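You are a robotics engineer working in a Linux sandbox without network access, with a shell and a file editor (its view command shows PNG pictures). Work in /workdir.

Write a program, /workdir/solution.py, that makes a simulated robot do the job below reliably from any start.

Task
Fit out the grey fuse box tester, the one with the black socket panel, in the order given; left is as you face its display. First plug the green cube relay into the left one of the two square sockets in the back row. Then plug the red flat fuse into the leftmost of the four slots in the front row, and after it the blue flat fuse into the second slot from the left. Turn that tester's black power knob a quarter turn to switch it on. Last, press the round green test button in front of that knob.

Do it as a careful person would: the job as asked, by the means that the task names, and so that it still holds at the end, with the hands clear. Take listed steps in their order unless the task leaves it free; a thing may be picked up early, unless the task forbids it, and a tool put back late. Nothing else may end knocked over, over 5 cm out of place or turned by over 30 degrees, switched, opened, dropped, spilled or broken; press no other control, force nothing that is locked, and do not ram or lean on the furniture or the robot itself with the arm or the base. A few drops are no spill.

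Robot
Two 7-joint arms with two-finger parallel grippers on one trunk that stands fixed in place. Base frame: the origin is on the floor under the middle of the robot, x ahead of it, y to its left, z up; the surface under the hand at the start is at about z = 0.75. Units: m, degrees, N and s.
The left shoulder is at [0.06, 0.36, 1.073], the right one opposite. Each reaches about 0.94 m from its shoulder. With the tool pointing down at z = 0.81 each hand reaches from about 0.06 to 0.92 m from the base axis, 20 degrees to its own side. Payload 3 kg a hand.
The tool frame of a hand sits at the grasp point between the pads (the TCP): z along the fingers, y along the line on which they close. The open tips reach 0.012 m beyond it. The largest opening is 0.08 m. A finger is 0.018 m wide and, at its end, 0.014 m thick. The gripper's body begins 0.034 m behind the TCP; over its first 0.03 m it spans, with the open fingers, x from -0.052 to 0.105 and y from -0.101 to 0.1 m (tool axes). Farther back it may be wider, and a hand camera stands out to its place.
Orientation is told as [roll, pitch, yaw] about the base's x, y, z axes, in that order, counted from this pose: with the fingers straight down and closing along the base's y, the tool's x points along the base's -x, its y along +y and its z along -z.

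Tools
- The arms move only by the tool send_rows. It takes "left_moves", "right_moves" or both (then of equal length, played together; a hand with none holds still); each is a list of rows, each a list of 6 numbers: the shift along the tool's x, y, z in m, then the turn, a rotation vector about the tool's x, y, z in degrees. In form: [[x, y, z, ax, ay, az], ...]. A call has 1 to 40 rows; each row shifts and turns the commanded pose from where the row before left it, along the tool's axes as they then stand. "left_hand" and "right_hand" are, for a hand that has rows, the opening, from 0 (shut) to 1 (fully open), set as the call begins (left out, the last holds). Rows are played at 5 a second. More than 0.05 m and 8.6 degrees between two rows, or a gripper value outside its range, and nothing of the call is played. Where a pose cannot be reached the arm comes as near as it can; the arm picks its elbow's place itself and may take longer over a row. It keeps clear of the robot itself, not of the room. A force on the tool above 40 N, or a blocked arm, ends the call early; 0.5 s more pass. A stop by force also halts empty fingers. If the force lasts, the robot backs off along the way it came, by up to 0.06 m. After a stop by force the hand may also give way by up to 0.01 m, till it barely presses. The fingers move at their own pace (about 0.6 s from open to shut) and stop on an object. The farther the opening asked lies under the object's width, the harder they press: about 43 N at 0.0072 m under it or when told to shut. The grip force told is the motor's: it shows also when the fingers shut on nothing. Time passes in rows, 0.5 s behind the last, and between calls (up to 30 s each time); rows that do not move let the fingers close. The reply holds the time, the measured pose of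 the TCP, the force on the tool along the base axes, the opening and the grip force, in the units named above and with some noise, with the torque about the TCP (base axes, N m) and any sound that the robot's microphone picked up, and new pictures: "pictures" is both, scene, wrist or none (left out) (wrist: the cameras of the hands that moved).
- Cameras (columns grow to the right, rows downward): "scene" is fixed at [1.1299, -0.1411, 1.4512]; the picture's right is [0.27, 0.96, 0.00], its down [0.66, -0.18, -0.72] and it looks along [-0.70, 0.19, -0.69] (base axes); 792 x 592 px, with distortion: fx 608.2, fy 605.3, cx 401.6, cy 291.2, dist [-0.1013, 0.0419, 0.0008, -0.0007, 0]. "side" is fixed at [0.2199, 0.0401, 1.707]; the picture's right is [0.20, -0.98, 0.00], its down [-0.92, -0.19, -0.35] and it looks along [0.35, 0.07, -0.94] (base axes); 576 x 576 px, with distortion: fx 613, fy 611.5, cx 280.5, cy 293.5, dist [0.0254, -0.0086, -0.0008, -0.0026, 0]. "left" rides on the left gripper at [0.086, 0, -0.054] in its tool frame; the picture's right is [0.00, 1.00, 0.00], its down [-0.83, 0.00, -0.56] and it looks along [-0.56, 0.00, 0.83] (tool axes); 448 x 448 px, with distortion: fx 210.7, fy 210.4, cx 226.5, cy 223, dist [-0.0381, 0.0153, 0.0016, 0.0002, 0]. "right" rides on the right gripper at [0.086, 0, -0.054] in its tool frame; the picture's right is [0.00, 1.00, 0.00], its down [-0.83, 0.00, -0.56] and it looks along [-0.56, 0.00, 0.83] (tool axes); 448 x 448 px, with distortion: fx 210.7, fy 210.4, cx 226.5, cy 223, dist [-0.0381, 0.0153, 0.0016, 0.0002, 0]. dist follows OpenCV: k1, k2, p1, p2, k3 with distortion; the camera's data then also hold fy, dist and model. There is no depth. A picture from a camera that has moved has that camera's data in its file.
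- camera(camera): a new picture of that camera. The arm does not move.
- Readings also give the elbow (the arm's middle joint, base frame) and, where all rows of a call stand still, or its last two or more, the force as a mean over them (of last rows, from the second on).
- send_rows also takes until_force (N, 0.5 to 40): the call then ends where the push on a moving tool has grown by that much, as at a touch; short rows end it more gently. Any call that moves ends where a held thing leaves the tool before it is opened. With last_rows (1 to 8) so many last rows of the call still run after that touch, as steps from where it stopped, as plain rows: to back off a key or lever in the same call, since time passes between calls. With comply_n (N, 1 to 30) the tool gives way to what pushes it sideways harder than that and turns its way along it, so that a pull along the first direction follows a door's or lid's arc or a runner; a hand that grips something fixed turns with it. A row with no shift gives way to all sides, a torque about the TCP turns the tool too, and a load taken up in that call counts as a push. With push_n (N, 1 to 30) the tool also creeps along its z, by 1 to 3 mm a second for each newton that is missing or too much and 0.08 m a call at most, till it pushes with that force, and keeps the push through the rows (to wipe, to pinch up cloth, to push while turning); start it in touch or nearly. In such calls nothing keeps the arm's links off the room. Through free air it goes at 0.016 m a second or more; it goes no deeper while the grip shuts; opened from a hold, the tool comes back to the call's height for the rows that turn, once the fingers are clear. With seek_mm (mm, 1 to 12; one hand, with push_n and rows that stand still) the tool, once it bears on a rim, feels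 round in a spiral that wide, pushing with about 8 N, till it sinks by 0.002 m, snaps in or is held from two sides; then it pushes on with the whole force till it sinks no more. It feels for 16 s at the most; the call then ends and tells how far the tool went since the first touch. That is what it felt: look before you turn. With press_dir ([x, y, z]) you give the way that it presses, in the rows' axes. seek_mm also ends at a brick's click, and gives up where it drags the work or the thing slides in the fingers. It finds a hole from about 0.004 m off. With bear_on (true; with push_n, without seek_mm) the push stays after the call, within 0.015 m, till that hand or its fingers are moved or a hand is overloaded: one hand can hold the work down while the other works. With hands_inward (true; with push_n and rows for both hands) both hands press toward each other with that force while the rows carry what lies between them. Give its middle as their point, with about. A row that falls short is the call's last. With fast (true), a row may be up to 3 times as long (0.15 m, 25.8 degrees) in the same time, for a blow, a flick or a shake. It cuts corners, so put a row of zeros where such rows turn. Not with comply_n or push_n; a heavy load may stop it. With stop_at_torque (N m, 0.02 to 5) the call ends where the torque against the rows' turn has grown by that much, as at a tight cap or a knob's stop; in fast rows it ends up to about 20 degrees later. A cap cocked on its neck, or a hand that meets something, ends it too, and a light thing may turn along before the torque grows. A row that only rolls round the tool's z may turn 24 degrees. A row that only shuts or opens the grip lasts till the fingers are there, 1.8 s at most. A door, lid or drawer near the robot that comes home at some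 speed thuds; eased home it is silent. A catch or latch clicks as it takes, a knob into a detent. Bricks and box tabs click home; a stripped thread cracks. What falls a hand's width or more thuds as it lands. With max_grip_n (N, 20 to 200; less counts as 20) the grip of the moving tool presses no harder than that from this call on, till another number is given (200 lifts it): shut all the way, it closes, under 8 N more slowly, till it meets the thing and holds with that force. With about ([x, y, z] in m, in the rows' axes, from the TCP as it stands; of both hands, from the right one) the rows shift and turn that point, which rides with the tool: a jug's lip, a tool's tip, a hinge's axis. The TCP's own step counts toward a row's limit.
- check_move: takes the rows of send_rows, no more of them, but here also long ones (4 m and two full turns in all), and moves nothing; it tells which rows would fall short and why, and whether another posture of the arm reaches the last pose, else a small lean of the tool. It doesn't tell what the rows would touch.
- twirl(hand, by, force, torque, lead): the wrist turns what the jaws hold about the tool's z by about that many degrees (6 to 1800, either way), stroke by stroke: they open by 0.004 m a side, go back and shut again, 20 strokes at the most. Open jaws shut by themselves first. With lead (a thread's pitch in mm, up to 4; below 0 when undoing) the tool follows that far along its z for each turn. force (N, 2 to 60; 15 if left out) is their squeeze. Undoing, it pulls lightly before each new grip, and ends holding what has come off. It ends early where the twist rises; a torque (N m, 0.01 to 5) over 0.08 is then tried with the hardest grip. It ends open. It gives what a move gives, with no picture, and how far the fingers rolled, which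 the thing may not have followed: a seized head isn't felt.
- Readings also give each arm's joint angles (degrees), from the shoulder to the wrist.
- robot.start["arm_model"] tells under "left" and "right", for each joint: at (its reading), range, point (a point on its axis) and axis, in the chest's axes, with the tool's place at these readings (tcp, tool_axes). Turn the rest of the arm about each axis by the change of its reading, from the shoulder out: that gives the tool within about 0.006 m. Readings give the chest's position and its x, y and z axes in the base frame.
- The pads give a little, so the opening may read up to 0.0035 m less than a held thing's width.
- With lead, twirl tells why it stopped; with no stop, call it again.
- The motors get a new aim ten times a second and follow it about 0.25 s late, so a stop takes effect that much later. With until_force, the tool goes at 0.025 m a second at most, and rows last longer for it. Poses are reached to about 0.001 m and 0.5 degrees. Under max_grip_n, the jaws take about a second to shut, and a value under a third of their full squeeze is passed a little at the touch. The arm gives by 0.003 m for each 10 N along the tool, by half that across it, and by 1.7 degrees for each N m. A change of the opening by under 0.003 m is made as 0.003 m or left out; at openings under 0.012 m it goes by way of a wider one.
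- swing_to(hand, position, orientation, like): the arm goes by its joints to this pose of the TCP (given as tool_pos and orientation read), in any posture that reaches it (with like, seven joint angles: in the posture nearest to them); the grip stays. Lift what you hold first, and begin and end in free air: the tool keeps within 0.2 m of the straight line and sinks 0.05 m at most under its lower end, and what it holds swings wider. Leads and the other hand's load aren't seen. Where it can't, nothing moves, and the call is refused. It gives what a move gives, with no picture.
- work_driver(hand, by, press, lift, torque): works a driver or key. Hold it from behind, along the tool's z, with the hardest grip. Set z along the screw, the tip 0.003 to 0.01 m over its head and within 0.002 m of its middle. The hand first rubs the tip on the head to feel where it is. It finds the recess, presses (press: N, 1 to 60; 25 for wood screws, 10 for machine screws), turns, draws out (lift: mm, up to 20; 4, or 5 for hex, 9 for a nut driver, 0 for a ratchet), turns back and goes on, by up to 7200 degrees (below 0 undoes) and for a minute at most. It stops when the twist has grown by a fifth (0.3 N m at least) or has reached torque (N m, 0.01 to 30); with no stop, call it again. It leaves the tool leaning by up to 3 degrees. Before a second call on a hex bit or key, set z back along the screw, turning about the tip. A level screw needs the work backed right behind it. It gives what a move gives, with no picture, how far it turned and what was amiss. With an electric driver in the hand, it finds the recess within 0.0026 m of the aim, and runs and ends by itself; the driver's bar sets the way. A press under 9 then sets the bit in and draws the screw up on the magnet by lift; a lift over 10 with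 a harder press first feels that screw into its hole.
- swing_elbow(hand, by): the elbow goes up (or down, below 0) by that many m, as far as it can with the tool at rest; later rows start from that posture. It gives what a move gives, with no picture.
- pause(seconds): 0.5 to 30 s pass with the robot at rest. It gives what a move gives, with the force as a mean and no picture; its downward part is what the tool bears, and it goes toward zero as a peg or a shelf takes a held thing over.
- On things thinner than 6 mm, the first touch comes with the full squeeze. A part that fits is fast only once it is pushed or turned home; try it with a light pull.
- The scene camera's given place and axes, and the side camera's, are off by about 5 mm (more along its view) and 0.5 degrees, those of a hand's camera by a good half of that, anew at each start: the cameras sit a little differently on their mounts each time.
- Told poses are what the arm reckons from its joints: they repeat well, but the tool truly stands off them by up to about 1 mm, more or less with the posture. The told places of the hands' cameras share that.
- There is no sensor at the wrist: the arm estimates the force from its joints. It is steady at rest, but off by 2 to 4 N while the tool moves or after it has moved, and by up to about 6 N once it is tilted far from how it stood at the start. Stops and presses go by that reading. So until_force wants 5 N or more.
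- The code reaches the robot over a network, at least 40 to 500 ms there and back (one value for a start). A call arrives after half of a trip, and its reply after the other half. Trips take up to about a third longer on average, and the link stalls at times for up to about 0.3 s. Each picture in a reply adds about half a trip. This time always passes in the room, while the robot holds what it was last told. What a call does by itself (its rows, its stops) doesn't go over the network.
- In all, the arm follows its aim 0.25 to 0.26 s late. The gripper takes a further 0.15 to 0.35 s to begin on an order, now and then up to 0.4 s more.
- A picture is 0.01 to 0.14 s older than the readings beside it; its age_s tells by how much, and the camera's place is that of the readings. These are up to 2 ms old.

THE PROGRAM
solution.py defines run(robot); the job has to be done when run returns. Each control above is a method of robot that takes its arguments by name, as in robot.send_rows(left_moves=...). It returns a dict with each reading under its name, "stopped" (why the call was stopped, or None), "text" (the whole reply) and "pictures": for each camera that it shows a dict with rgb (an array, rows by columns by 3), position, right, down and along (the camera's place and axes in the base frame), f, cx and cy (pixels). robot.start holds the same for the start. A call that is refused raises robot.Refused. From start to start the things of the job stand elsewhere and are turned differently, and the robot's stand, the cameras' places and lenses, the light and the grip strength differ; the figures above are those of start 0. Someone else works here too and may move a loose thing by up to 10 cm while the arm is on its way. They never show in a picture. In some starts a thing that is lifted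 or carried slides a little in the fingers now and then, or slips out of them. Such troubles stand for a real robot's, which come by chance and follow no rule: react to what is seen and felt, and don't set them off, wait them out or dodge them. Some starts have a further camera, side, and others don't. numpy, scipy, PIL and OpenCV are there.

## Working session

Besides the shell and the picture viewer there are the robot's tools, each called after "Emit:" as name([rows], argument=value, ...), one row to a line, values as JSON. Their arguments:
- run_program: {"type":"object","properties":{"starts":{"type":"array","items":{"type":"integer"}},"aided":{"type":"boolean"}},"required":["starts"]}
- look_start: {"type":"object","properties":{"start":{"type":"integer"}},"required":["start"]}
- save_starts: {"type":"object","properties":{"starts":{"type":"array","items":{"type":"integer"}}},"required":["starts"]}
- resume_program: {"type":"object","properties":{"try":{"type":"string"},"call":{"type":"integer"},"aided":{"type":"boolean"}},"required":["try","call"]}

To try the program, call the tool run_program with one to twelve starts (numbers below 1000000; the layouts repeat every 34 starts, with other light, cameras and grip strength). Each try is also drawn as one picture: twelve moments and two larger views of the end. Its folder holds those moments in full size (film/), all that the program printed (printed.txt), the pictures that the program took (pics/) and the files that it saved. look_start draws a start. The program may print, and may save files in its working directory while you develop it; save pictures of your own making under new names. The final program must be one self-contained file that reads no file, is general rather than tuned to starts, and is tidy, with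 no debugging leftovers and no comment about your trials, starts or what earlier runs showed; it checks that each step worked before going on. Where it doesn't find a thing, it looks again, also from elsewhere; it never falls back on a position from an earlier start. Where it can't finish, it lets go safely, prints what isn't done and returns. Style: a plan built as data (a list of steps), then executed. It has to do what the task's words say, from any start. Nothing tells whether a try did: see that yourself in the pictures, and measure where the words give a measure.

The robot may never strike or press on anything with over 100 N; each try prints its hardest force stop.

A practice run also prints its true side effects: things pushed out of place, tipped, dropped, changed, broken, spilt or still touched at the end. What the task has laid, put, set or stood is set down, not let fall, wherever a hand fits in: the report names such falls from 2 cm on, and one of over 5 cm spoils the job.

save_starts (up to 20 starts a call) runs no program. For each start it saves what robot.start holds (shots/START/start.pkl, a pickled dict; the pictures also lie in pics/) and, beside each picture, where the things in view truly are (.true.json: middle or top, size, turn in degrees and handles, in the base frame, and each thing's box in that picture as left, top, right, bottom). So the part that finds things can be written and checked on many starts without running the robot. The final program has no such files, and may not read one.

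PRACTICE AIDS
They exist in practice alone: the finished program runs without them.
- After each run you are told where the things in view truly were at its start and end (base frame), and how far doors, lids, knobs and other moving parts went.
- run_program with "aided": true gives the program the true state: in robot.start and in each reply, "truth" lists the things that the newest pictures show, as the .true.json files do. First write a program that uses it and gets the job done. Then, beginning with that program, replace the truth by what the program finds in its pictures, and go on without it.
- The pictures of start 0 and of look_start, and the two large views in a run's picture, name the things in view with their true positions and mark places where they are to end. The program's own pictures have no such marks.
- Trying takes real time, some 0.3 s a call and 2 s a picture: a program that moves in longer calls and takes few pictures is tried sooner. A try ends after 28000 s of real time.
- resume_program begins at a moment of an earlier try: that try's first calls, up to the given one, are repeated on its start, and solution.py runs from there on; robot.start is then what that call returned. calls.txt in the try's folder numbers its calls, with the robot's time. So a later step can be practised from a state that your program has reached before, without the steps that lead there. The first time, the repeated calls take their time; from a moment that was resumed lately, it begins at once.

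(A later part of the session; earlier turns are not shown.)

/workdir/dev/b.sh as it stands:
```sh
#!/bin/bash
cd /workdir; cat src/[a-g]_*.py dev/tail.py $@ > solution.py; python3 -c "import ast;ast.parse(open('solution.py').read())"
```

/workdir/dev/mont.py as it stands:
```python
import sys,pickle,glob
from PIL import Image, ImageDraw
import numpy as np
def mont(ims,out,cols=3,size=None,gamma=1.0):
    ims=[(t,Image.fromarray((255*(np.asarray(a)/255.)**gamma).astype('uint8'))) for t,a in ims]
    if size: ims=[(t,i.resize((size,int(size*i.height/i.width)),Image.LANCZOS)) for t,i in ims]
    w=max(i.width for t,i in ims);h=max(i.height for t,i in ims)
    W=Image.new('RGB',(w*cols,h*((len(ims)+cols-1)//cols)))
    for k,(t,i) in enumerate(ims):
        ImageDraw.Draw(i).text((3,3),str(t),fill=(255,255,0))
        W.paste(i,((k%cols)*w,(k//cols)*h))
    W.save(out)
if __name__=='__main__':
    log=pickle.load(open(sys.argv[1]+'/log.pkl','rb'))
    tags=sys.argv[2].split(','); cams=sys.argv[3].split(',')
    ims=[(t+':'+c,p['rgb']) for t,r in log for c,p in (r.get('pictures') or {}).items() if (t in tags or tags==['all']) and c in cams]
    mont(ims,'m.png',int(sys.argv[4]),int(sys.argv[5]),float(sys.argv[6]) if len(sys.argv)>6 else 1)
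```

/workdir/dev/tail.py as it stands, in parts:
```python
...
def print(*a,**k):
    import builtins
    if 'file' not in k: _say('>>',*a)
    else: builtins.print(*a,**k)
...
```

```bash
cd /workdir; cat src/g_job.py
```

```text
# ---------------------------------------------------------------- the job

LOOKS = [(yaw, tilt) for tilt in (-5, 12, -22) for yaw in (-45, 45, 0, -80, 80)]
PROBES = [(0, 0), (0, 0), (2, 0), (-2, 0), (0, 2), (0, -2), (4, 0), (-4, 0), (2, 2), (-2, -2), (2, -2), (-2, 2)]     # mm


@dataclass
class Found:
    pose: np.ndarray
    on_table: bool      # there it can be told which way the pins point
    outlines: list


class Job:
    def __init__(self, robot):
        self.robot = robot
        readings = dict(robot.start)
        self.arms = {name: Arm(robot, name, readings) for name in ("left", "right")}
        self.arm = None         # the arm at work; the other one is parked
        self.room = None
        self.views = [View(p) for p in robot.start["pictures"].values()]    # recent ones, the newest last
        self.load = None        # (part, its pose in the tool's frame, transfer) while one is held
        self.blocked = []       # tool poses at which a grasp met something

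    # ---- getting about

    def park(self, arm):
        if self.room:
            arm.move(raised(arm.pose, max(0.0, self.room.table + 0.2 - arm.pose[2, 3])))
        home = tool((0.45, 0.47 if arm.name == "left" else -0.47, 1.1))
        try:
            arm.move(home, step=0.045, gap=FULL_GAP)
        except Trouble:
            arm.swing(home)

    def use(self, name):
        """Put that arm to work."""
        arm = self.arms[name]
        if arm is not self.arm:
            self.park(self.arms["right" if name == "left" else "left"])
            self.arm = arm
        if arm.mount is None and self.room:
            self.calibrate()
        return arm

    def travel(self, goal, **options):
        self.arm.move(*self.room.way(self.arm.pose, goal, *(self.load or ())[:2]), **options)

    def look(self):
        self.views = self.views[-9:] + [self.arm.look()]
        return self.views[-1]

    def go_look(self, place, looks, span):
        """Look at a place from the first of the (yaw, tilt) pairs that the arm has room and reach for."""
        for yaw, tilt in looks:
            pose = tool(place, heading(self.room.tester @ TOOL_DOWN)[0] + yaw, tilt) @ rigid(-CAMERA - span * CAMERA_AIM)
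            if (self.room.clearance(apply(pose, np.r_[HAND_POINTS, finger_points(FULL_GAP)])) > 0.02
                    and self.arm.reaches(self.room.way(self.arm.pose, pose))):
                self.travel(pose, gap=FULL_GAP, step=0.04)
                self.arm.play([[0.0] * 6])
                return self.look()
        return None

    def glance(self):
        """New pictures from the fixed cameras."""
        for name in self.robot.start["pictures"]:
            if name not in self.arms:
                self.views.append(View(self.robot.camera(camera=name)["pictures"][name]))

    def survey(self, name):
        """Pictures of the table from high up on that hand's side."""
        arm, side = self.use(name), 1 if name == "left" else -1
        self.park(arm)
        for x, y, tilt in ((0.42, 0.12, 30), (0.42, 0.38, 30), (0.62, 0.3, 10), (0.62, 0.0, 10)):
            pose = tool((x, side * y, 1.04), 0, tilt)
            if arm.reaches([pose]):
                arm.move(pose, step=0.045)
                arm.play([[0.0] * 6])
                self.look()

    # ---- the tester

    def find_tester(self):
        for search in (None, "left", "right"):
            if search:
                self.survey(search)
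            score, pose = max((spot_tester(view, TABLE_HEIGHT - TABLE_Z) for view in self.views), key=lambda s: s[0])
            if score > 0.7:
                self.room = Room(pose)
                return
        raise Trouble("the tester is not to be seen")

    def calibrate(self):
        """Find how the working hand's camera sits and where exactly the tester stands, from its labels."""
        side = 1 if self.arm.name == "left" else -1
        aim = apply(self.room.tester, (-0.075, -0.055 + 0.02 * side, 0))
        views = [self.go_look(aim, [(yaw * side, tilt - d) for d in (0, 10, 20)], span)
                 for yaw, tilt, span in ((-65, 5, 0.19), (0, -20, 0.17), (0, 24, 0.19), (65, 5, 0.19))]
        views = [view for view in views if view]
        if len(views) < 3:
            raise Trouble(f"the {self.arm.name} hand can't get to look at the tester")
        score, rough = spot_tester(views[1], self.room.tester[2, 3])
        mount, tester, share = fit_labels(views, np.eye(4), rough if score > 0.7 else self.room.tester,
                                          (0.003, 0.4), (0.01, 2.0), (8, 6, 4, 3, 2))
        if share < 0.45:
            raise Trouble("the tester's labels are not where they should be")
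        self.arm.mount, self.room.tester = mount, tester

    def tester_in(self, view):
        """The tester's pose as the arm reckons it in the posture of that view."""
        _, tester, share = fit_labels([view], self.arm.mount, self.room.tester, (1e-6, 1e-4), (0.0005, 0.1), (3, 2))
        return tester if share > 0.15 else self.room.tester

    # ---- finding parts

    def sightings(self, part):
        """Places where recent pictures show something of the part's colour and size, the likeliest first."""
        found = []
        for age, view in enumerate(reversed(self.views)):
            for contour in patches(view, part.colour):
                place = view.on_level(middle_of(contour), self.room.table + 0.015)
                x, y, _ = self.room.local(place)
                if DECK[0] < x < DECK[1] and DECK[2] < y < DECK[3]:
                    place = view.on_level(middle_of(contour), self.room.tester[2, 3] + 0.012)
                size = cv2.contourArea(contour) / max(usual_area(view, part, place), 1)
                if x < DECK[1] and place[0] > 0.15 and abs(y) < 0.6 and 0.3 < size < 2:
                    solid = cv2.contourArea(contour) / hull_area(contour)
                    far = np.linalg.norm(place - self.room.places[part][:3, 3]) if part in self.room.places else 0
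                    found.append((abs(math.log(size / 0.9)) + 2 * (1 - solid) + 0.03 * age + far, place))
        return [place for _, place in sorted(found, key=lambda f: f[0])]

    def observe(self, part, place):
        """Outlines of the part from two sides, if it is at or near that place."""
        def hidden(look):
            ray = tool((0, 0, 0), *look)[:3, :3] @ CAMERA_AIM
            return self.room.clearance(place - (0, 0, 0.008) - np.outer(np.arange(0.03, 0.15, 0.005), ray), part) < 0

        looks, outlines = sorted(LOOKS, key=hidden), []
        for reach in (0.13, 0.04):
            view = self.go_look(place, looks, 0.17)
            patch = view and patch_at(view, part, place, reach)
            if patch is None:
                return []
            outlines.append(Outline(view, patch, part.colour))
            place = view.on_level(middle_of(patch), place[2])
            looks = [look for look in looks if abs(look[0] - heading(self.arm.pose)[0]) > 40]
        return outlines

    def is_seated(self, part, outlines):
        """Whether the outlines show the part standing in its socket, all the way down."""
        top = part.pins + 2 * part.half[2]
        shown = replace(part, half=(*part.half[:2], (top - COLLAR_Z) / 2))
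        seat = self.room.tester @ rigid((*part.socket, (top + COLLAR_Z) / 2))
        pose, _ = fit_part(shown, outlines, seat, (0.003, 0.003, 0.003, 6, 8, 4))
        off = abs(difference(seat, pose) - (0, 0, -0.001, 0, 0, 0))
        return min(o.match(shown, pose) for o in outlines) > 0.5 and (off < (0.006, 0.004, 0.003, 10, 18, 10)).all()

    def with_pins(self, part, pose, outlines):
        """The body's pose turned so that the pins lie along -z, and whether that is sure."""
        under = apply(pose, CORNERS * part.half)[:, 2].min() - self.room.table
        if part is RELAY:
            turns = [pose @ rigid(turn=t) for t in ((0, 0, 0), (180, 0, 0), (90, 0, 0), (-90, 0, 0), (0, 90, 0), (0, -90, 0))]
        else:
            turns = [pose, pose @ rigid(turn=(180, 0, 0))]
        upright, upended = max(turns, key=lambda t: t[2, 2]), min(turns, key=lambda t: t[2, 2])
        if upright[2, 2] > 0.95 and abs(under - part.pins) < 0.004:
            return upright, True
        level = [(pin_texture(part, t, [o.view for o in outlines]), t) for t in turns if abs(t[2, 2]) < 0.7]
        if not level:
            return (upended, True) if under < 0.004 else (upright, False)
        (busy, best), (calm, _) = sorted(level, key=lambda t: -t[0])[:2]
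        if part is RELAY and under < 0.004 and busy < 1.5 * calm:
            return upended, True
        return best, under < 0.004

    def examine(self, part, place):
        """Look closely at a place. Gives None, "seated", or the part's pose and whether its pins were made out."""
        shoulder = (0.06, 0.36 if part.hand == "left" else -0.36)
        own = np.linalg.norm(place[:2] - shoulder) < 0.83
        self.use(part.hand if own else "left" if part.hand == "right" else "right")
        outlines = self.observe(part, place)
        if not outlines:
            return None
        if self.is_seated(part, outlines):
            self.room.places[part] = self.room.seat(part)
            return "seated"
        pose = body_pose(part, outlines)
        matches = [o.match(part, pose) for o in outlines]
        if np.mean(matches) < 0.55 or apply(pose, CORNERS * part.half)[:, 2].min() < self.room.table - 0.004:
            return None
        pose, sure = self.with_pins(part, pose, outlines)
        if sure:
            pose = self.room.laid_on_table(part, pose)
        self.room.places[part] = pose
        return Found(pose, sure, outlines)

    def locate(self, part):
        """Find the part: where it last was, where pictures show it, and then by looking round."""
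        last = [self.room.places[part][:3, 3]] if part in self.room.places else []
        other = "left" if part.hand == "right" else "right"
        for search in (None, part.hand, other):
            if search:
                self.views = []
                self.survey(search)
                self.park(self.arm)
                self.glance()
            tried = []
            for _ in range(4):
                fresh = [p for p in last + self.sightings(part) if all(np.linalg.norm((p - t)[:2]) > 0.025 for t in tried)]
                if not fresh:
                    break
                tried.append(fresh[0])
                found = self.examine(part, fresh[0])
                if found:
                    return found
            last = []
        raise Trouble(f"the {part.name} is not to be seen")

    def note_others(self, part):
        """Keep track of where the parts lie that are still to come."""
        for other in PARTS[PARTS.index(part) + 1:]:
            for place in self.sightings(other)[:1]:
                self.room.places[other] = rigid(place - (0, 0, 0.01), (90, 0, 0)) @ yawed(90)

    # ---- handling parts

    def choose(self, part, found):
        """The best transfer that the working arm can reach."""
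        hopeless = []
        for transfer in transfers(self.room, part, found.pose, found.on_table):
            if any(distance(transfer.pick, b) < 0.02 and angle_between(transfer.pick, b) < 25 for b in self.blocked):
                continue
            if any(angle_between(transfer.pick, h.pick) < 15 and angle_between(transfer.place, h.place) < 15
                   and transfer.to_socket == h.to_socket for h in hopeless):
                continue
            above, over = raised(transfer.pick, HOVER), raised(transfer.place, HOVER)
            if self.arm.reaches([*self.room.way(self.arm.pose, above), transfer.pick,
                                 *self.room.way(transfer.pick, over, part, inv(transfer.pick) @ found.pose), transfer.place]):
                return transfer
            hopeless.append(transfer)
            if len(hopeless) > 25:
                break
        self.park(self.arm)
        raise Trouble(f"there is no way to take the {part.name}")

    def pick(self, part, found, transfer):
        arm, pose = self.arm, found.pose
        held = inv(transfer.pick) @ pose
        self.travel(raised(transfer.pick, HOVER), gap=transfer.gap)
        arm.settle(raised(transfer.pick, HOVER))
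        view = self.look()
        patch = patch_at(view, part, pose[:3, 3], 0.015)
        if patch is None:
            raise Trouble(f"the {part.name} has moved")
        outline = Outline(view, patch, part.colour)
        seen, _ = fit_part(part, found.outlines + [outline] * 2, pose, (0.002, 0.002, 0.0001, 0.1, 0.1, 2))
        if outline.match(part, seen) < 0.4 or distance(seen, pose) > 0.005 or angle_between(seen, pose) > 8:
            raise Trouble(f"the {part.name} has moved")
        grasp = seen @ inv(held)
        arm.settle(raised(grasp, HOVER))
        touched = arm.feel(raised(grasp, -0.004 if transfer.on_floor else 0), step=0.004)
        short = arm.pose[2, 3] - grasp[2, 3]
        if touched and short > 0.003:
            self.blocked.append(grasp)
            raise Trouble(f"the hand met something on its way down to the {part.name}")
        if touched and transfer.on_floor:
            seen = raised(seen, short + TIP_ROOM)
            arm.move(raised(arm.pose, TIP_ROOM))
        arm.set_gap(0)
        if arm.gap < 0.005 or (transfer.square and abs(arm.gap - transfer.width) > 0.004):
            arm.set_gap(transfer.gap)
            raise Trouble(f"the fingers did not close on the {part.name}")
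        shift = difference(held, inv(arm.pose) @ seen)[:3]
        held[:3, 3] += (held[:3, :3] @ shift) * (1, 0, 1)
        self.load = (part, held, transfer)

    def see_load(self, imprint):
        """Look how the held part has slid in the fingers. Gives the view."""
        part, held, transfer = self.load
        if abs(self.arm.gap - transfer.width) > 0.004:
            raise Trouble(f"the {part.name} is no longer held as it was")
        view, pose = self.look(), self.arm.pose
        patch = patch_at(view, part, (pose @ held)[:3, 3], 0.025)
        if patch is None:
            raise Trouble(f"the {part.name} doesn't show between the fingers")
        rough, _ = fit_part(part, [Outline(view, patch, part.colour)], pose @ held, (0.004, 0.001, 0.004, 0.01, 3, 0.01), pose)
        seen, likeness = max((imprint.follow(view, guess, pose) for guess in (pose @ held, rough)), key=lambda f: f[1])
        self.load = (part, inv(pose) @ (seen if likeness > 0.4 else rough), transfer)
        return view

    def let_go(self):
        part, held, transfer = self.load
        self.room.places[part] = self.arm.pose @ held
        self.arm.set_gap(transfer.width + RELEASE)
        self.load = None
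        self.arm.move(raised(self.arm.pose, HOVER), step=0.01)

    def set_down(self, place):
        """Lower the held part at that tool pose till it rests, and let go."""
        self.travel(raised(place, 0.025))
        self.arm.feel(raised(place, -0.012), step=0.003)
        self.let_go()

    def insert(self):
        """Carry the held part over its socket and lower it in; where it meets the rim, try a little aside."""
        arm, (part, held, transfer) = self.arm, self.load
        imprint = Imprint(part, self.look(), arm.pose @ held)
        turn = 90 * round(heading(inv(self.room.tester) @ transfer.place @ held @ TOOL_DOWN)[0] / 90)
        seat = inv(self.room.tester) @ self.room.seat(part) @ yawed(turn)
        self.travel(raised(transfer.place, COLLAR_Z + 0.016))
        for dx, dy in PROBES:
            arm.play([[0.0] * 6])
            tester = self.tester_in(self.see_load(imprint))
            target = tester @ rigid((dx / 1000, dy / 1000, 0)) @ seat @ inv(self.load[1])
            if angle_between(target, transfer.place) > 15 or not self.room.fits(raised(target, 0.003), arm.gap, part):
                raise Trouble(f"the {part.name} has slid too far in the fingers")
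            arm.settle(raised(target, COLLAR_Z + 0.005))
            arm.feel(raised(target, -0.004), step=0.002)
            if arm.pose[2, 3] - target[2, 3] < 0.0035:
                self.let_go()
                return
            arm.move(raised(target, COLLAR_Z + 0.016))
        raise Trouble(f"the {part.name} doesn't go into its socket")

    def recover(self):
        """After a trouble: put back what is held and get the hand clear."""
        if self.load and self.arm.gap > 0.004:
            self.set_down(self.load[2].pick)
        elif self.arm:
            self.load = None
            self.arm.move(raised(self.arm.pose, 0.04))

    def plug_in(self, part):
        """Bring the part into its socket, by way of the table where it lies badly, till it is seen seated."""
        for _ in range(4):
            found = self.locate(part)
            if found == "seated":
                return
            self.note_others(part)
            transfer = self.choose(part, found)
            self.pick(part, found, transfer)
            if transfer.to_socket:
                self.insert()
            else:
                self.set_down(transfer.place)
        raise Trouble(f"the {part.name} is still not in its socket")

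    # ---- the controls

    def knob_grip(self, yaw, back=0.0, side=0.0):
        """The tool pose astride the knob's bar. The hand leans away from the display tower."""
        return self.room.tester @ rigid((*KNOB, 0)) @ yawed(yaw) @ tool((-0.003 - back, side, KNOB_TOP + 0.002), 0, -25)

    def switch_on(self):
        """Turn the knob clockwise as far as the tower lets the hand go, then push its tail on to the stop."""
        arm, first, last, gap = self.use("right"), 38, -22, 0.024
        self.travel(raised(self.knob_grip(first, back=0.008), 0.035), gap=gap)
        arm.settle(raised(self.knob_grip(first, back=0.008), 0.035))
        if arm.feel(self.knob_grip(first)) and distance(arm.pose, self.knob_grip(first)) > 0.003:
            raise Trouble("the fingers don't get down beside the knob")
        arm.settle(self.knob_grip(first))
        arm.set_gap(0, grip_force=20)
        if not 0.006 < arm.gap < 0.016:
            arm.set_gap(gap)
            raise Trouble("the fingers did not close on the knob")
        arm.move(*(self.knob_grip(yaw) for yaw in np.linspace(first, last, 16)[1:]))
        arm.set_gap(gap)
        arm.move(self.knob_grip(last, back=0.02), step=0.005)
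        arm.settle(self.knob_grip(last, back=0.02, side=0.003))
        arm.feel(self.knob_grip(last, back=0.02, side=0.017), force=10, step=0.0007)
        arm.move(self.knob_grip(last, back=0.02, side=0.003), raised(self.knob_grip(last, back=0.02), 0.05), step=0.01)
        self.go_look(apply(self.room.tester, (*KNOB, KNOB_TOP)), [(0, 10), (0, -5), (0, -20)], 0.15)

    def press_test(self):
        arm = self.use("right")
        touch = self.room.tester @ tool((*BUTTON, BUTTON_TOP + FINGER_TIP))
        self.travel(raised(touch, 0.02), gap=0)
        arm.settle(raised(touch, 0.006))
        arm.feel(raised(touch, -0.008), step=0.001)
        for force in (18, 30):
            arm.play([[0.0] * 6] * 4, push_n=force)
            pressed = touch[2, 3] - arm.pose[2, 3] > 0.004
            if pressed:
                break
        arm.move(raised(touch, 0.05), step=0.01)
        if not pressed:
            raise Trouble("the test button did not go down")
        self.go_look(apply(self.room.tester, (0.02, -0.12, 0.03)), [(0, -20)], 0.2)


PLAN = [
    ("find the tester", Job.find_tester, ()),
    ("plug in the green relay", Job.plug_in, (RELAY,)),
    ("plug in the red fuse", Job.plug_in, (RED_FUSE,)),
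    ("plug in the blue fuse", Job.plug_in, (BLUE_FUSE,)),
    ("turn the power knob", Job.switch_on, ()),
    ("press the test button", Job.press_test, ()),
]


def run(robot):
    job = Job(robot)
    for number, (title, step, arguments) in enumerate(PLAN):
        for _ in range(12):
            try:
                step(job, *arguments)
                print("done:", title)
                break
            except Trouble as trouble:
                print(f"{title}: {trouble}")
                job.recover()
        else:
            print("not done:", "; ".join(t for t, _, _ in PLAN[number:]))
            break
    job.park(job.arm)
```

```bash
cd /workdir; dev/b.sh; cat dev/ed.py dev/v.py; ls runs | tail -3
```

```text
def sub(f,a,b):
    f=[g for g in __import__('glob').glob('/workdir/src/'+f+'_*.py')][0] if len(f)==1 else f
    s=open(f).read(); assert s.count(a)==1,(f,a,s.count(a)); open(f,'w').write(s.replace(a,b))
"""python3 dev/v.py RUN i,j,k [crop l,t,r,b] [cols size]"""
import sys,glob,pickle
sys.path.insert(0,'dev')
from mont import mont
run=sorted(glob.glob('runs/'+sys.argv[1]+'*'))[-1]
log=pickle.load(open(run+'/log.pkl','rb'))
ims=[]
for i in map(int,sys.argv[2].split(',')):
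    while not log[i][2].get('pictures'): i-=1
    p=list(log[i][2]['pictures'].values())[0]['rgb']
    if len(sys.argv)>3 and sys.argv[3]!='-':
        l,t,r,b=map(int,sys.argv[3].split(','));p=p[t:b,l:r]
    ims.append((i,p))
mont(ims,'m.png',int(sys.argv[4]) if len(sys.argv)>4 else 3,int(sys.argv[5]) if len(sys.argv)>5 else 448,0.8)
013_start10
014_start10
015_start3
```

Emit:
run_program(starts=[3], aided=true)

```text
start 3: the program ran to its end; ended at 1250 s after 922 calls; force stops 0; side effects: none; picture: runs/016_start3/film.png
truly, at the start (base frame, m): cube relay middle [0.52, 0.214, 0.768], turned -69.0 degrees; fuse box tester horn relay socket top [0.722, 0.06, 0.79], turned -90.0 degrees; flat-pin fuse middle [0.45, 0.033, 0.754], turned 180.0 degrees; fuse box tester ten-amp slot top [0.645, 0.088, 0.79], turned -90.0 degrees; flat-pin fuse middle [0.45, -0.087, 0.754], turned 180.0 degrees; fuse box tester fifteen-amp slot top [0.645, 0.033, 0.79], turned -90.0 degrees; fuse box tester power switch middle [0.74, -0.165, 0.793], turned to 0.0 degrees (shut 0.0, open 90.0); fuse box tester test button middle [0.645, -0.165, 0.786], slid to -0.0 (shut 0.0, open 0.005); wire bundle middle [0.62, -0.43, 0.758], turned 179.0 degrees; flat-pin fuse middle [0.704, -0.348, 0.754], turned -104.0 degrees; flat-pin fuse middle [0.705, -0.286, 0.754], turned -74.0 degrees; wire bundle middle [0.62, -0.48, 0.758], turned -179.0 degrees; flat-pin fuse middle [0.754, -0.338, 0.754], turned -76.0 degrees; flat-pin fuse middle [0.755, -0.302, 0.754], turned -106.0 degrees; wire bundle middle [0.62, -0.53, 0.758], turned -179.0 degrees
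truly, at the end (base frame, m): cube relay middle [0.722, 0.059, 0.808], turned -91.0 degrees; fuse box tester horn relay socket top [0.722, 0.06, 0.79], turned -90.0 degrees; flat-pin fuse middle [0.45, 0.092, 0.767], turned 54.0 degrees; fuse box tester ten-amp slot top [0.645, 0.088, 0.79], turned -90.0 degrees; flat-pin fuse middle [0.45, -0.087, 0.754], turned 180.0 degrees; fuse box tester fifteen-amp slot top [0.645, 0.033, 0.79], turned -90.0 degrees; fuse box tester power switch middle [0.74, -0.165, 0.793], turned to 0.0 degrees (shut 0.0, open 90.0); fuse box tester test button middle [0.645, -0.165, 0.786], slid to -0.0 (shut 0.0, open 0.005); taping machine winding ring middle [0.51, -0.701, 0.834], turned to -0.0 degrees (shut 0.0, open 360.0); taping machine hood middle [0.511, -0.751, 0.873], turned to -0.0 degrees (shut 0.0, open 85.0); continuity tester test button middle [0.645, 0.535, 0.791], slid to -0.0 (shut 0.0, open 0.005); taping machine carriage middle [0.566, -0.701, 0.825], slid to 0.0 (shut 0.0, open 0.098); wire bundle middle [0.62, -0.48, 0.758], turned -179.0 degrees; wire bundle middle [0.62, -0.43, 0.758], turned 179.0 degrees; wire bundle middle [0.62, -0.53, 0.758], turned -179.0 degrees; continuity tester probe clamp middle [0.702, 0.715, 0.885], turned to 80.0 degrees (shut 0.0, open 80.0)
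truly, parts that move: fuse box tester power switch turns from 0 (shut) to 90 (open) degrees: 0 at the start, 0 to 0 on the way, 0 at the end; fuse box tester test button slides from 0 (shut) to 5 (open) mm: -0 at the start, -0 to -0 on the way, -0 at the end; taping machine winding ring turns from 0 (shut) to 360 (open) degrees: -0 at the start, -0 to -0 on the way, -0 at the end; taping machine hood turns from 0 (shut) to 85 (open) degrees: -0 at the start, -0 to -0 on the way, -0 at the end; taping machine carriage slides from 0 (shut) to 98 (open) mm: 0 at the start, 0 to 0 on the way, 0 at the end; fuse box tester fifteen-amp contact slides from 0 (shut) to 2 (open) mm: -0 at the start, -0 to -0 on the way, -0 at the end; fuse box tester twenty-amp contact slides from 0 (shut) to 2 (open) mm: -0 at the start, -0 to -0 on the way, -0 at the end; fuse box tester ten-amp contact slides from 0 (shut) to 2 (open) mm: -0 at the start, -0 to -0 on the way, -0 at the end
```

```bash
cd /workdir; grep -E '>>|examine|load|let go|choose|picked' $(ls -d runs/*|tail -1)/out.txt | cut -c1-200 | head -90
```

```text
>> done: find the tester
#26 examine green relay [0.528, 0.218, 0.765] ('[0.5206, 0.214, 0.7723] z-axis [-0.0, -0.0, 1.0] y-yaw 111.3', True, 'err [0.6, 0.0, 0.3] yaw -69.0 tilt 0')
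#27 choose [(21, [-0.0, -0.0]), (0, [-0.0, -0.0])] [0.0, -0.0, 8.0] 0.044 False True
#35 picked gap 0.0274 held [-0.3, -0.0, 8.9] err [0.6, 0.2, 0.1] yaw -69.0 tilt 0
#39 load slid [-0.7, 0.1, -0.1, 0.0, -0.1, 0.0] now err [0.4, 0.1, -0.3] yaw -91.0 tilt 1 like [0.94, 0.94]
#42 let go: vs seat [-0.1, -0.3, -0.4] err [0.2, 0.1, -0.0] yaw -90.0 tilt 0
#52 examine green relay [0.722, 0.059, 0.812] seated
>> done: plug in the green relay
#78 examine red fuse [0.45, 0.044, 0.755] ('[0.45, 0.0261, 0.7546] z-axis [-0.0, -1.0, -0.0] y-yaw -0.2', True, 'err [0.0, -0.9, 0.6] yaw 180.0 tilt 90')
#79 choose [(-90, [-0.0, 50.0]), (0, [-0.0, -40.0])] [-10.9, 0.0, 8.0] 0.045 True True
#88 picked gap 0.0284 held [-3.8, -0.0, 12.5] err [-0.2, -0.5, -0.3] yaw 180.0 tilt 90
#92 load slid [1.1, -0.6, 0.8, -0.0, -8.6, 0.0] now err [1.8, -1.1, 1.2] yaw -90.0 tilt 0 like [0.94, 0.94]
#98 load slid [1.5, -0.5, 1.2, -0.0, -8.5, 0.0] now err [2.8, -0.3, 0.9] yaw -90.0 tilt 9 like [0.94, 0.94]
#104 load slid [1.5, -0.5, 1.0, -0.0, -9.1, 0.0] now err [2.7, -0.8, 0.7] yaw -91.0 tilt 9 like [0.94, 0.94]
#110 load slid [2.0, -0.6, 1.0, -0.0, -10.2, 0.0] now err [2.7, -0.3, 0.8] yaw -91.0 tilt 9 like [0.94, 0.95]
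#116 load slid [1.5, -0.6, 1.0, -0.0, -8.5, 0.0] now err [2.3, -0.3, 0.8] yaw -90.0 tilt 10 like [0.94, 0.94]
#122 load slid [1.8, -0.7, 0.9, -0.0, -8.7, 0.0] now err [2.8, -0.7, 1.2] yaw -90.0 tilt 9 like [0.93, 0.93]
>> plug in the red fuse: the right hand was stopped: stopped in row 8 (right hand): the held thing left the tool; the commanded pose is now the measured one
#130 examine red fuse [0.45, 0.026, 0.755] None
#138 examine red fuse [0.683, 0.084, 0.802] ('[0.68, 0.0862, 0.8019] z-axis [0.03, 0.0, 1.0] y-yaw 84.6', False, 'err [36.8, 0.2, -29.1] yaw -91.0 tilt 9')
#139 choose [(0, [0.0, 0.0]), (0, [0.0, 0.0])] [-0.2, -0.0, 5.5] 0.0357613420472797 False False
#147 picked gap 0.0288 held [0.5, -0.0, 6.3] err [-0.3, 0.3, -11.1] yaw -94.0 tilt 180
#149 let go: vs seat [-192.4, 2.5, -51.1] err [-1.2, -0.3, -11.0] yaw -95.0 tilt 180
#159 examine red fuse [0.453, 0.09, 0.762] ('[0.4536, 0.0894, 0.7611] z-axis [0.0, -0.0, -1.0] y-yaw -96.1', True, 'err [-0.4, -0.6, 0.1] yaw -95.0 tilt 180')
#160 choose [(0, [0.0, 0.0]), (0, [0.0, 0.0])] [0.0, 0.0, -5.3] 0.03578946783664449 False False
#168 picked gap 0.0288 held [-0.0, -0.0, 5.4] err [-0.5, -0.6, 0.0] yaw -95.0 tilt 180
#170 let go: vs seat [-192.8, 2.8, -52.2] err [-0.4, -0.0, -0.1] yaw -95.0 tilt 180
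#180 examine red fuse [0.453, 0.09, 0.761] ('[0.4526, 0.0899, 0.7611] z-axis [0.0, -0.0, -1.0] y-yaw -96.3', True, 'err [-0.4, -0.1, 0.1] yaw -95.0 tilt 180')
#181 choose [(0, [0.0, 0.0]), (0, [0.0, 0.0])] [0.0, 0.0, -5.3] 0.03580965387631007 False False
#189 picked gap 0.0295 held [-0.0, -0.0, 4.9] err [-0.5, -0.4, 0.0] yaw -95.0 tilt 180
#191 let go: vs seat [-193.0, 2.9, -52.3] err [0.4, 0.1, -0.2] yaw -95.0 tilt 180
#201 examine red fuse [0.452, 0.09, 0.761] ('[0.4524, 0.0896, 0.7611] z-axis [-0.0, -0.0, -1.0] y-yaw -96.4', True, 'err [0.4, -0.4, 0.1] yaw -95.0 tilt 180')
#202 choose [(0, [0.0, 0.0]), (0, [0.0, 0.0])] [0.0, 0.0, -5.3] 0.03582606448238946 False False
#210 picked gap 0.0288 held [0.8, -0.0, 6.2] err [0.3, -0.6, 0.0] yaw -95.0 tilt 180
#212 let go: vs seat [-193.5, 3.4, -52.2] err [-0.1, -0.3, -0.1] yaw -95.0 tilt 180
>> plug in the red fuse: the red fuse is still not in its socket
#223 examine red fuse [0.452, 0.091, 0.761] ('[0.4516, 0.0906, 0.7611] z-axis [0.0, -0.0, -1.0] y-yaw -95.7', True, 'err [-0.4, -0.4, 0.1] yaw -95.0 tilt 180')
#224 choose [(0, [0.0, 0.0]), (0, [0.0, 0.0])] [0.0, 0.0, -5.3] 0.03575439785491518 False False
#232 picked gap 0.0288 held [0.5, -0.0, 5.6] err [-0.5, -0.0, -0.0] yaw -95.0 tilt 180
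#234 let go: vs seat [-193.5, 3.3, -52.0] err [-0.0, 0.5, 0.1] yaw -95.0 tilt 180
#244 examine red fuse [0.452, 0.09, 0.761] ('[0.4517, 0.09, 0.7611] z-axis [0.0, -0.0, -1.0] y-yaw -95.6', True, 'err [-0.3, 0.0, 0.1] yaw -95.0 tilt 180')
#245 choose [(0, [0.0, 0.0]), (0, [0.0, 0.0])] [0.0, 0.0, -5.3] 0.03573761383623716 False False
#253 picked gap 0.0295 held [0.3, -0.0, 4.3] err [-0.2, 0.3, 0.1] yaw -94.0 tilt 180
#255 let go: vs seat [-193.8, 3.5, -52.0] err [-0.4, -0.3, 0.1] yaw -94.0 tilt 180
#265 examine red fuse [0.452, 0.091, 0.761] ('[0.4517, 0.0908, 0.7611] z-axis [0.0, -0.0, -1.0] y-yaw -95.5', True, 'err [-0.3, -0.2, 0.1] yaw -94.0 tilt 180')
#266 choose [(0, [0.0, 0.0]), (0, [0.0, 0.0])] [0.0, 0.0, -5.3] 0.035731711668041725 False False
#274 picked gap 0.0295 held [-0.5, -0.0, 3.9] err [-0.4, 0.0, -0.0] yaw -94.0 tilt 179
#276 let go: vs seat [-192.5, 3.0, -52.1] err [-0.1, 0.2, -0.0] yaw -94.0 tilt 179
#286 examine red fuse [0.453, 0.09, 0.761] ('[0.4527, 0.0903, 0.7611] z-axis [0.0, -0.0, -1.0] y-yaw -95.3', True, 'err [-0.3, 0.3, 0.1] yaw -94.0 tilt 180')
#287 choose [(0, [0.0, 0.0]), (0, [0.0, 0.0])] [0.0, 0.0, -5.3] 0.03570924664389533 False False
#294 picked gap 0.0295 held [0.5, -0.0, 4.8] err [-0.2, 0.1, 0.1] yaw -94.0 tilt 179
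#296 let go: vs seat [-193.4, 3.2, -52.4] err [-0.0, 0.4, -0.3] yaw -94.0 tilt 180
>> plug in the red fuse: the red fuse is still not in its socket
#307 examine red fuse [0.452, 0.09, 0.761] ('[0.452, 0.09, 0.7611] z-axis [0.0, -0.0, -1.0] y-yaw -94.8', True, 'err [-0.0, 0.0, 0.1] yaw -94.0 tilt 180')
#308 choose [(0, [0.0, 0.0]), (0, [0.0, 0.0])] [0.0, 0.0, -5.3] 0.035650350022183065 False False
#316 picked gap 0.0288 held [-0.4, -0.0, 5.2] err [-0.1, 0.1, 0.0] yaw -94.0 tilt 180
#318 let go: vs seat [-192.6, 2.9, -52.1] err [-0.2, 0.1, 0.0] yaw -94.0 tilt 180
#328 examine red fuse [0.453, 0.09, 0.761] ('[0.4523, 0.0899, 0.7611] z-axis [0.0, -0.0, -1.0] y-yaw -94.9', True, 'err [-0.7, -0.1, 0.1] yaw -94.0 tilt 180')
#329 choose [(0, [0.0, 0.0]), (0, [0.0, 0.0])] [0.0, 0.0, -5.3] 0.03566192564833678 False False
#337 picked gap 0.0295 held [-0.0, -0.0, 5.1] err [-0.7, 0.2, 0.0] yaw -94.0 tilt 180
#339 let go: vs seat [-193.5, 3.1, -52.5] err [-1.0, 0.3, -0.4] yaw -94.0 tilt 180
#349 examine red fuse [0.452, 0.09, 0.761] ('[0.4526, 0.09, 0.7611] z-axis [0.0, -0.0, -1.0] y-yaw -95.1', True, 'err [0.6, -0.0, 0.1] yaw -94.0 tilt 180')
#350 choose [(0, [0.0, 0.0]), (0, [0.0, 0.0])] [0.0, 0.0, -5.3] 0.0356905617822721 False False
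#358 picked gap 0.0295 held [-0.8, -0.0, 4.2] err [-0.5, -0.3, 0.0] yaw -93.0 tilt 179
#360 let go: vs seat [-192.6, 2.8, -52.3] err [-0.2, 0.0, -0.2] yaw -93.0 tilt 179
#370 examine red fuse [0.453, 0.09, 0.761] ('[0.4528, 0.09, 0.7611] z-axis [0.0, -0.0, -1.0] y-yaw -94.2', True, 'err [-0.2, -0.0, 0.1] yaw -93.0 tilt 179')
#371 choose [(0, [0.0, 0.0]), (0, [0.0, 0.0])] [0.0, 0.0, -5.3] 0.03557856763705949 False False
#379 picked gap 0.0288 held [0.6, -0.0, 6.0] err [-0.2, -0.1, 0.0] yaw -93.0 tilt 180
#381 let go: vs seat [-193.4, 3.4, -52.0] err [0.0, 0.6, 0.2] yaw -94.0 tilt 179
>> plug in the red fuse: the red fuse is still not in its socket
#392 examine red fuse [0.452, 0.091, 0.761] ('[0.4517, 0.0901, 0.7611] z-axis [0.0, -0.0, -1.0] y-yaw -94.8', True, 'err [-0.3, 0.1, 0.1] yaw -94.0 tilt 179')
#393 choose [(0, [0.0, 0.0]), (0, [0.0, 0.0])] [0.0, 0.0, -5.3] 0.03564667197071184 False False
#401 picked gap 0.0288 held [-0.1, -0.0, 5.4] err [-0.4, 0.2, -0.0] yaw -94.0 tilt 180
#403 let go: vs seat [-193.4, 3.2, -52.2] err [-0.0, 0.4, -0.1] yaw -94.0 tilt 180
#413 examine red fuse [0.452, 0.09, 0.761] ('[0.4525, 0.0898, 0.7611] z-axis [0.0, -0.0, -1.0] y-yaw -94.3', True, 'err [0.5, -0.2, 0.1] yaw -94.0 tilt 180')
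#414 choose [(0, [0.0, 0.0]), (0, [0.0, 0.0])] [0.0, 0.0, -5.3] 0.03558974640769056 False False
#422 picked gap 0.0288 held [-0.6, -0.0, 5.7] err [0.3, -0.2, 0.0] yaw -93.0 tilt 180
#424 let go: vs seat [-191.9, 2.4, -52.0] err [0.5, -0.4, 0.1] yaw -94.0 tilt 180
#434 examine red fuse [0.453, 0.09, 0.761] ('[0.4533, 0.0896, 0.7611] z-axis [0.0, -0.0, -1.0] y-yaw -94.9', True, 'err [0.3, -0.4, 0.1] yaw -94.0 tilt 180')
#435 choose [(0, [0.0, 0.0]), (0, [0.0, 0.0])] [0.0, 0.0, -5.3] 0.03566543327867696 False False
#443 picked gap 0.0295 held [-0.1, -0.0, 5.1] err [0.1, -0.3, -0.1] yaw -94.0 tilt 180
#445 let go: vs seat [-192.5, 3.2, -52.2] err [0.9, 0.4, -0.1] yaw -94.0 tilt 180
#455 examine red fuse [0.453, 0.09, 0.761] ('[0.4523, 0.0902, 0.7611] z-axis [0.0, -0.0, -1.0] y-yaw -95.3', True, 'err [0.3, 0.2, 0.1] yaw -94.0 tilt 180')
#456 choose [(0, [0.0, 0.0]), (0, [0.0, 0.0])] [0.0, 0.0, -5.3] 0.03570716452632491 False False
#462 picked gap 0.0295 held [-0.1, -0.0, 4.4] err [0.3, -0.5, 0.0] yaw -93.0 tilt 179
#464 let go: vs seat [-193.2, 3.0, -52.3] err [0.2, 0.2, -0.2] yaw -93.0 tilt 180
>> plug in the red fuse: the red fuse is still not in its socket
#475 examine red fuse [0.452, 0.09, 0.761] ('[0.4521, 0.0902, 0.7611] z-axis [0.0, -0.0, -1.0] y-yaw -94.2', True, 'err [0.1, 0.2, 0.1] yaw -93.0 tilt 180')
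#476 choose [(0, [0.0, 0.0]), (0, [0.0, 0.0])] [0.0, -0.0, -5.3] 0.03558157827278826 False False
#484 picked gap 0.0284 held [-0.8, -0.0, 5.3] err [0.1, 0.2, 0.0] yaw -93.0 tilt 180
```

```bash
cd /workdir; sed -n '/picked gap 0.0284 held \[-3.8/,/#130 examine/p' runs/016_start3/out.txt | cut -c1-200 | head -50; python3 dev/v.py 016 89,92,98 130,200,330,448 3 448
```

```text
#88 picked gap 0.0284 held [-3.8, -0.0, 12.5] err [-0.2, -0.5, -0.3] yaw 180.0 tilt 90
      fit [0.0, -0.5, 0.0, 0.0, 1.2, 0.0] match [0.91]
#92 load slid [1.1, -0.6, 0.8, -0.0, -8.6, 0.0] now err [1.8, -1.1, 1.2] yaw -90.0 tilt 0 like [0.94, 0.94]
#92 tester_in [0.0, -0.0, -0.4, 0.0, 0.0, -0.0]
   #95 t125 r [0.6345, 0.0886, 0.8329] [-1.8, 1.6, 0.1] 0.0284 stopped in row 6 (right hand): touch 
      fit [0.0, 0.3, 0.1, -0.0, 1.3, 0.0] match [1.0]
#98 load slid [1.5, -0.5, 1.2, -0.0, -8.5, 0.0] now err [2.8, -0.3, 0.9] yaw -90.0 tilt 9 like [0.94, 0.94]
#98 tester_in [-0.1, 0.0, -0.1, 0.0, 0.0, -0.1]
   #101 t131 r [0.634, 0.0878, 0.8326] [-1.0, 0.4, 0.9] 0.0284 stopped in row 7 (right hand): touch 
      fit [-0.1, 0.1, -0.4, -0.0, 1.7, 0.0] match [0.97]
#104 load slid [1.5, -0.5, 1.0, -0.0, -9.1, 0.0] now err [2.7, -0.8, 0.7] yaw -91.0 tilt 9 like [0.94, 0.94]
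#104 tester_in [0.0, 0.1, -0.2, 0.0, 0.0, -0.0]
   #107 t137 r [0.6367, 0.0873, 0.8327] [-0.3, 0.3, -0.1] 0.0284 stopped in row 7 (right hand): touch 
      fit [0.5, 0.0, -0.3, -0.0, 0.6, 0.0] match [0.97]
#110 load slid [2.0, -0.6, 1.0, -0.0, -10.2, 0.0] now err [2.7, -0.3, 0.8] yaw -91.0 tilt 9 like [0.94, 0.95]
#110 tester_in [-0.0, -0.1, -0.4, 0.0, 0.0, -0.1]
   #113 t142 r [0.6325, 0.088, 0.836] [-1.2, 0.3, 0.3] 0.0284 stopped in row 5 (right hand): touch 
      fit [-0.3, 0.1, -0.2, -0.0, 1.3, 0.0] match [0.99]
#116 load slid [1.5, -0.6, 1.0, -0.0, -8.5, 0.0] now err [2.3, -0.3, 0.8] yaw -90.0 tilt 10 like [0.94, 0.94]
#116 tester_in [-0.2, -0.0, -0.2, 0.0, 0.0, -0.0]
   #119 t148 r [0.6336, 0.0901, 0.8327] [-1.8, 0.2, 1.0] 0.0284 stopped in row 6 (right hand): touch 
      fit [0.0, 0.0, -0.3, -0.0, 0.6, 0.0] match [0.99]
#122 load slid [1.8, -0.7, 0.9, -0.0, -8.7, 0.0] now err [2.8, -0.7, 1.2] yaw -90.0 tilt 9 like [0.93, 0.93]
#122 tester_in [-0.0, -0.1, -0.4, 0.0, 0.0, -0.0]
   #125 t154 r [0.6335, 0.0857, 0.826] [-0.3, 0.7, 0.6] 0.0 stopped in row 8 (right hand): the held thing left the tool 
>> plug in the red fuse: the right hand was stopped: stopped in row 8 (right hand): the held thing left the tool; the commanded pose is now the measured one
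#130 examine red fuse [0.45, 0.026, 0.755] None
```

View /workdir/m.png

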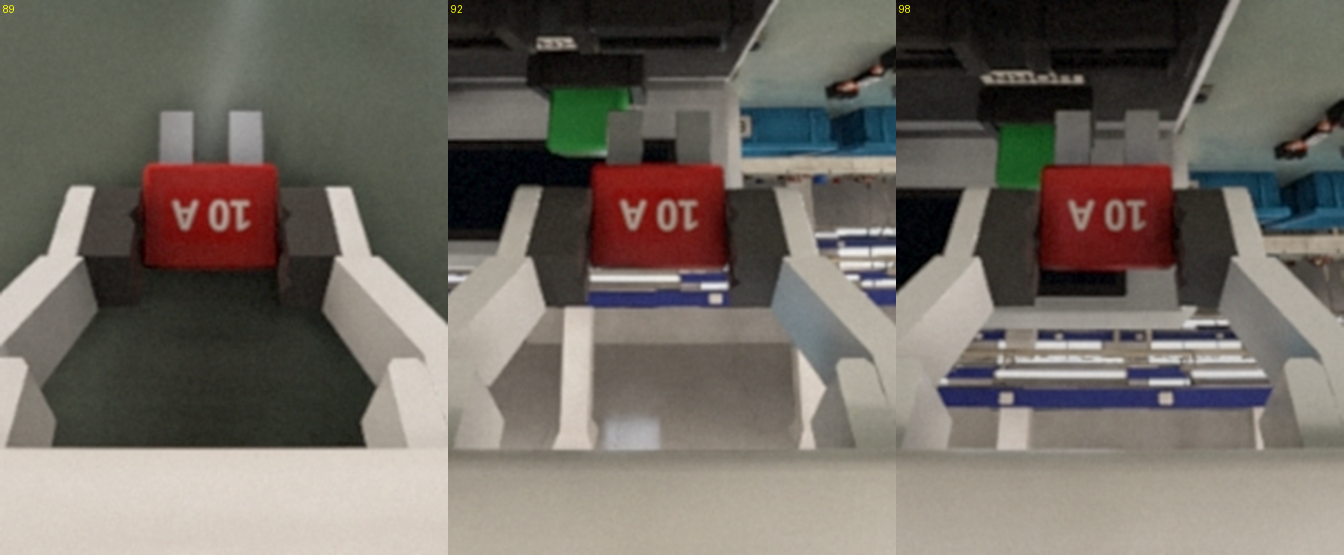

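```bash
cd /workdir; cat dev/t2.py; cat dev/x_probe.py | head -40; python3 - <<'E'
import pickle
log=pickle.load(open('runs/016_start3/log.pkl','rb'))
print(log[92][2]['truth'][:3])
print(log[125][2]['text'])
E
```

```text
import time,glob,json
exec(''.join(open(f).read() for f in sorted(glob.glob('src/[a-g]_*.py'))))
room=Room(rigid((0.672,0.01,0.79)))
room.places[BLUE_FUSE]=rigid((0.4,-0.143,0.7545),(90,0,0))@yawed(90)
def show(part,p,sure=True):
    t0=time.time();r=next(transfers(room,part,p,sure),None)
    print(part.name,None if r is None else ([(round(heading(q)[0]),heading(q)[1].round().tolist()[:2]) for q in (r.pick,r.place)],((inv(p)@r.pick)[:3,3]*1000).round(1),r.gap,r.on_floor,r.to_socket,r.place[:3,3].round(3)),'%.1f'%(time.time()-t0))
for dy,dx,yaw in((.091,-.062,126),(.094,-.014,-166),(.106,.013,-114),(.2,-.2,45),(.088,0,45),(.1,.06,45)): show(RELAY,room.tester@rigid((dx,dy,-0.018))@yawed(yaw))
for a in (0,90,180,270): show(RELAY,room.tester@rigid((-.2,.1,-0.026))@yawed(a)@rigid(turn=(0,90,0)))
show(RELAY,room.tester@rigid((-.2,.1,-0.026))@rigid(turn=(0,180,0)))
for a in (-90,-45,0,45,90,135,180,-135): show(RED_FUSE,room.tester@rigid((-.272,-.033,-0.0355))@yawed(a)@rigid(turn=(0,90,0)))
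show(RED_FUSE,room.tester@rigid((-.272,-.033,-0.0255))@rigid(turn=(90,0,0)))
show(RED_FUSE,room.tester@rigid((-.272,-.10,-0.0355))@yawed(-90)@rigid(turn=(0,90,0)))
show(RED_FUSE,room.tester@rigid((-.16,-.10,-0.0355))@yawed(-90)@rigid(turn=(0,90,0)))
show(RED_FUSE,room.tester@rigid((-.043,-.0,0.0045))@yawed(-90)@rigid(turn=(0,90,0)),False)
show(RED_FUSE,room.tester@rigid((-.107,-.0,0.0045))@yawed(-90)@rigid(turn=(0,90,0)),False)
import itertools
rng=np.random.default_rng(0);room.places[RELAY]=room.seat(RELAY);bad=0;n=0
for i in range(400):
    part=RED_FUSE
    x,y,a=rng.uniform(-.19,.05),rng.uniform(-.2,.1),rng.uniform(0,360)
    for z in (-0.04,-0.01,0,0.014):
        p=room.tester@rigid((x,y,z+0.0045))@yawed(a)@rigid(turn=(0,90,0))
        if room.clearance(apply(p,lattice(*(np.linspace(-h,h,5) for h in part.half))),part)>-0.001:
            if room.clearance(apply(p,[[0,0,0]]),part)<0.005:
                n+=1
                if next(transfers(room,part,p,z==-0.04),None) is None: bad+=1;print('none',round(x,3),round(y,3),z,round(a))
            break
print(bad,n)
_ins=Job.insert
def _probe(s):
    arm,(part,held,transfer)=s.arm,s.load
    if part is BLUE_FUSE: return _ins(s)
    seat=inv(s.room.tester)@transfer.place@held
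    seat=rigid(s.room.local(s.room.seat(part)[:3,3]),(0,0,90*round(heading(seat@TOOL_DOWN)[0]/90)))
    s.travel(raised(transfer.place,0.03))
    for dx,dy in ((2,0),(3,0),(4.5,0),(-2,0),(-3,0),(-4.5,0),(0,2),(0,3),(0,4.5),(0,-2),(0,-3),(0,0)):
        target=s.room.tester@rigid((dx/1000,dy/1000,0))@seat@inv(held)
        arm.move(raised(target,0.019));arm.settle(raised(target,0.019))
        arm.feel(raised(target,-0.004),step=0.002)
        _say('PROBE',part.name,dx,dy,_f(arm.pose[:3,3]-target[:3,3],1000),_true(part,arm.pose@held))
        arm.move(raised(target,0.019))
    _ins(s)
Job.insert=_probe
[{'name': 'cube relay', 'centre': [0.722, 0.059, 0.808], 'size': [0.028, 0.028, 0.036], 'yaw': -91.0, 'tilt': 0, 'foot_top_z': [0.79, 0.826]}, {'name': 'fuse box tester horn relay socket', 'top': [0.722, 0.06, 0.79], 'size': [0.031, 0.031], 'yaw': -90.0}, {'name': 'flat-pin fuse', 'centre': [0.645, 0.088, 0.838], 'size': [0.029, 0.009, 0.034], 'yaw': -90.0, 'tilt': 0, 'foot_top_z': [0.821, 0.855]}]
t: 153.7
left_tool_pos: [0.4501, 0.4702, 1.1004]
left_orientation: [0.1, -0.2, 0.1]
left_contact_force: [0.0, -1.0, -0.5]
left_moment: [0.0, -0.02, -0.1]
left_finger_gap: 0.0799
left_gripper_force: 0.0
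left_joint angles: [10.5, -28.9, -23.4, 140.9, -12.2, 66.3, -5.3]
left_elbow: [-0.0189, 0.408, 1.386]
right_tool_pos: [0.6335, 0.0857, 0.826]
right_orientation: [0.0, -31.7, -0.3]
right_contact_force: [-0.3, 0.7, 0.6]
right_moment: [-0.08, -0.25, 0.41]
right_finger_gap: 0.0
right_gripper_force: 16.7
right_joint angles: [56.4, 45.3, -20.6, 100.3, -29.4, 14.9, 71.9]
right_elbow: [0.238, -0.144, 1.24]
right joints allow a turn about the tool's z of: [100.0, -300.0]
chest position: [-0.0001, -0.0, 1.073]
chest axes: [[1.0, 0.0, 0.0001], [0.0, 1.0, -0.0001], [-0.0001, 0.0001, 1.0]]
stopped in row 8 (right hand): the held thing left the tool; the commanded pose is now the measured one
```

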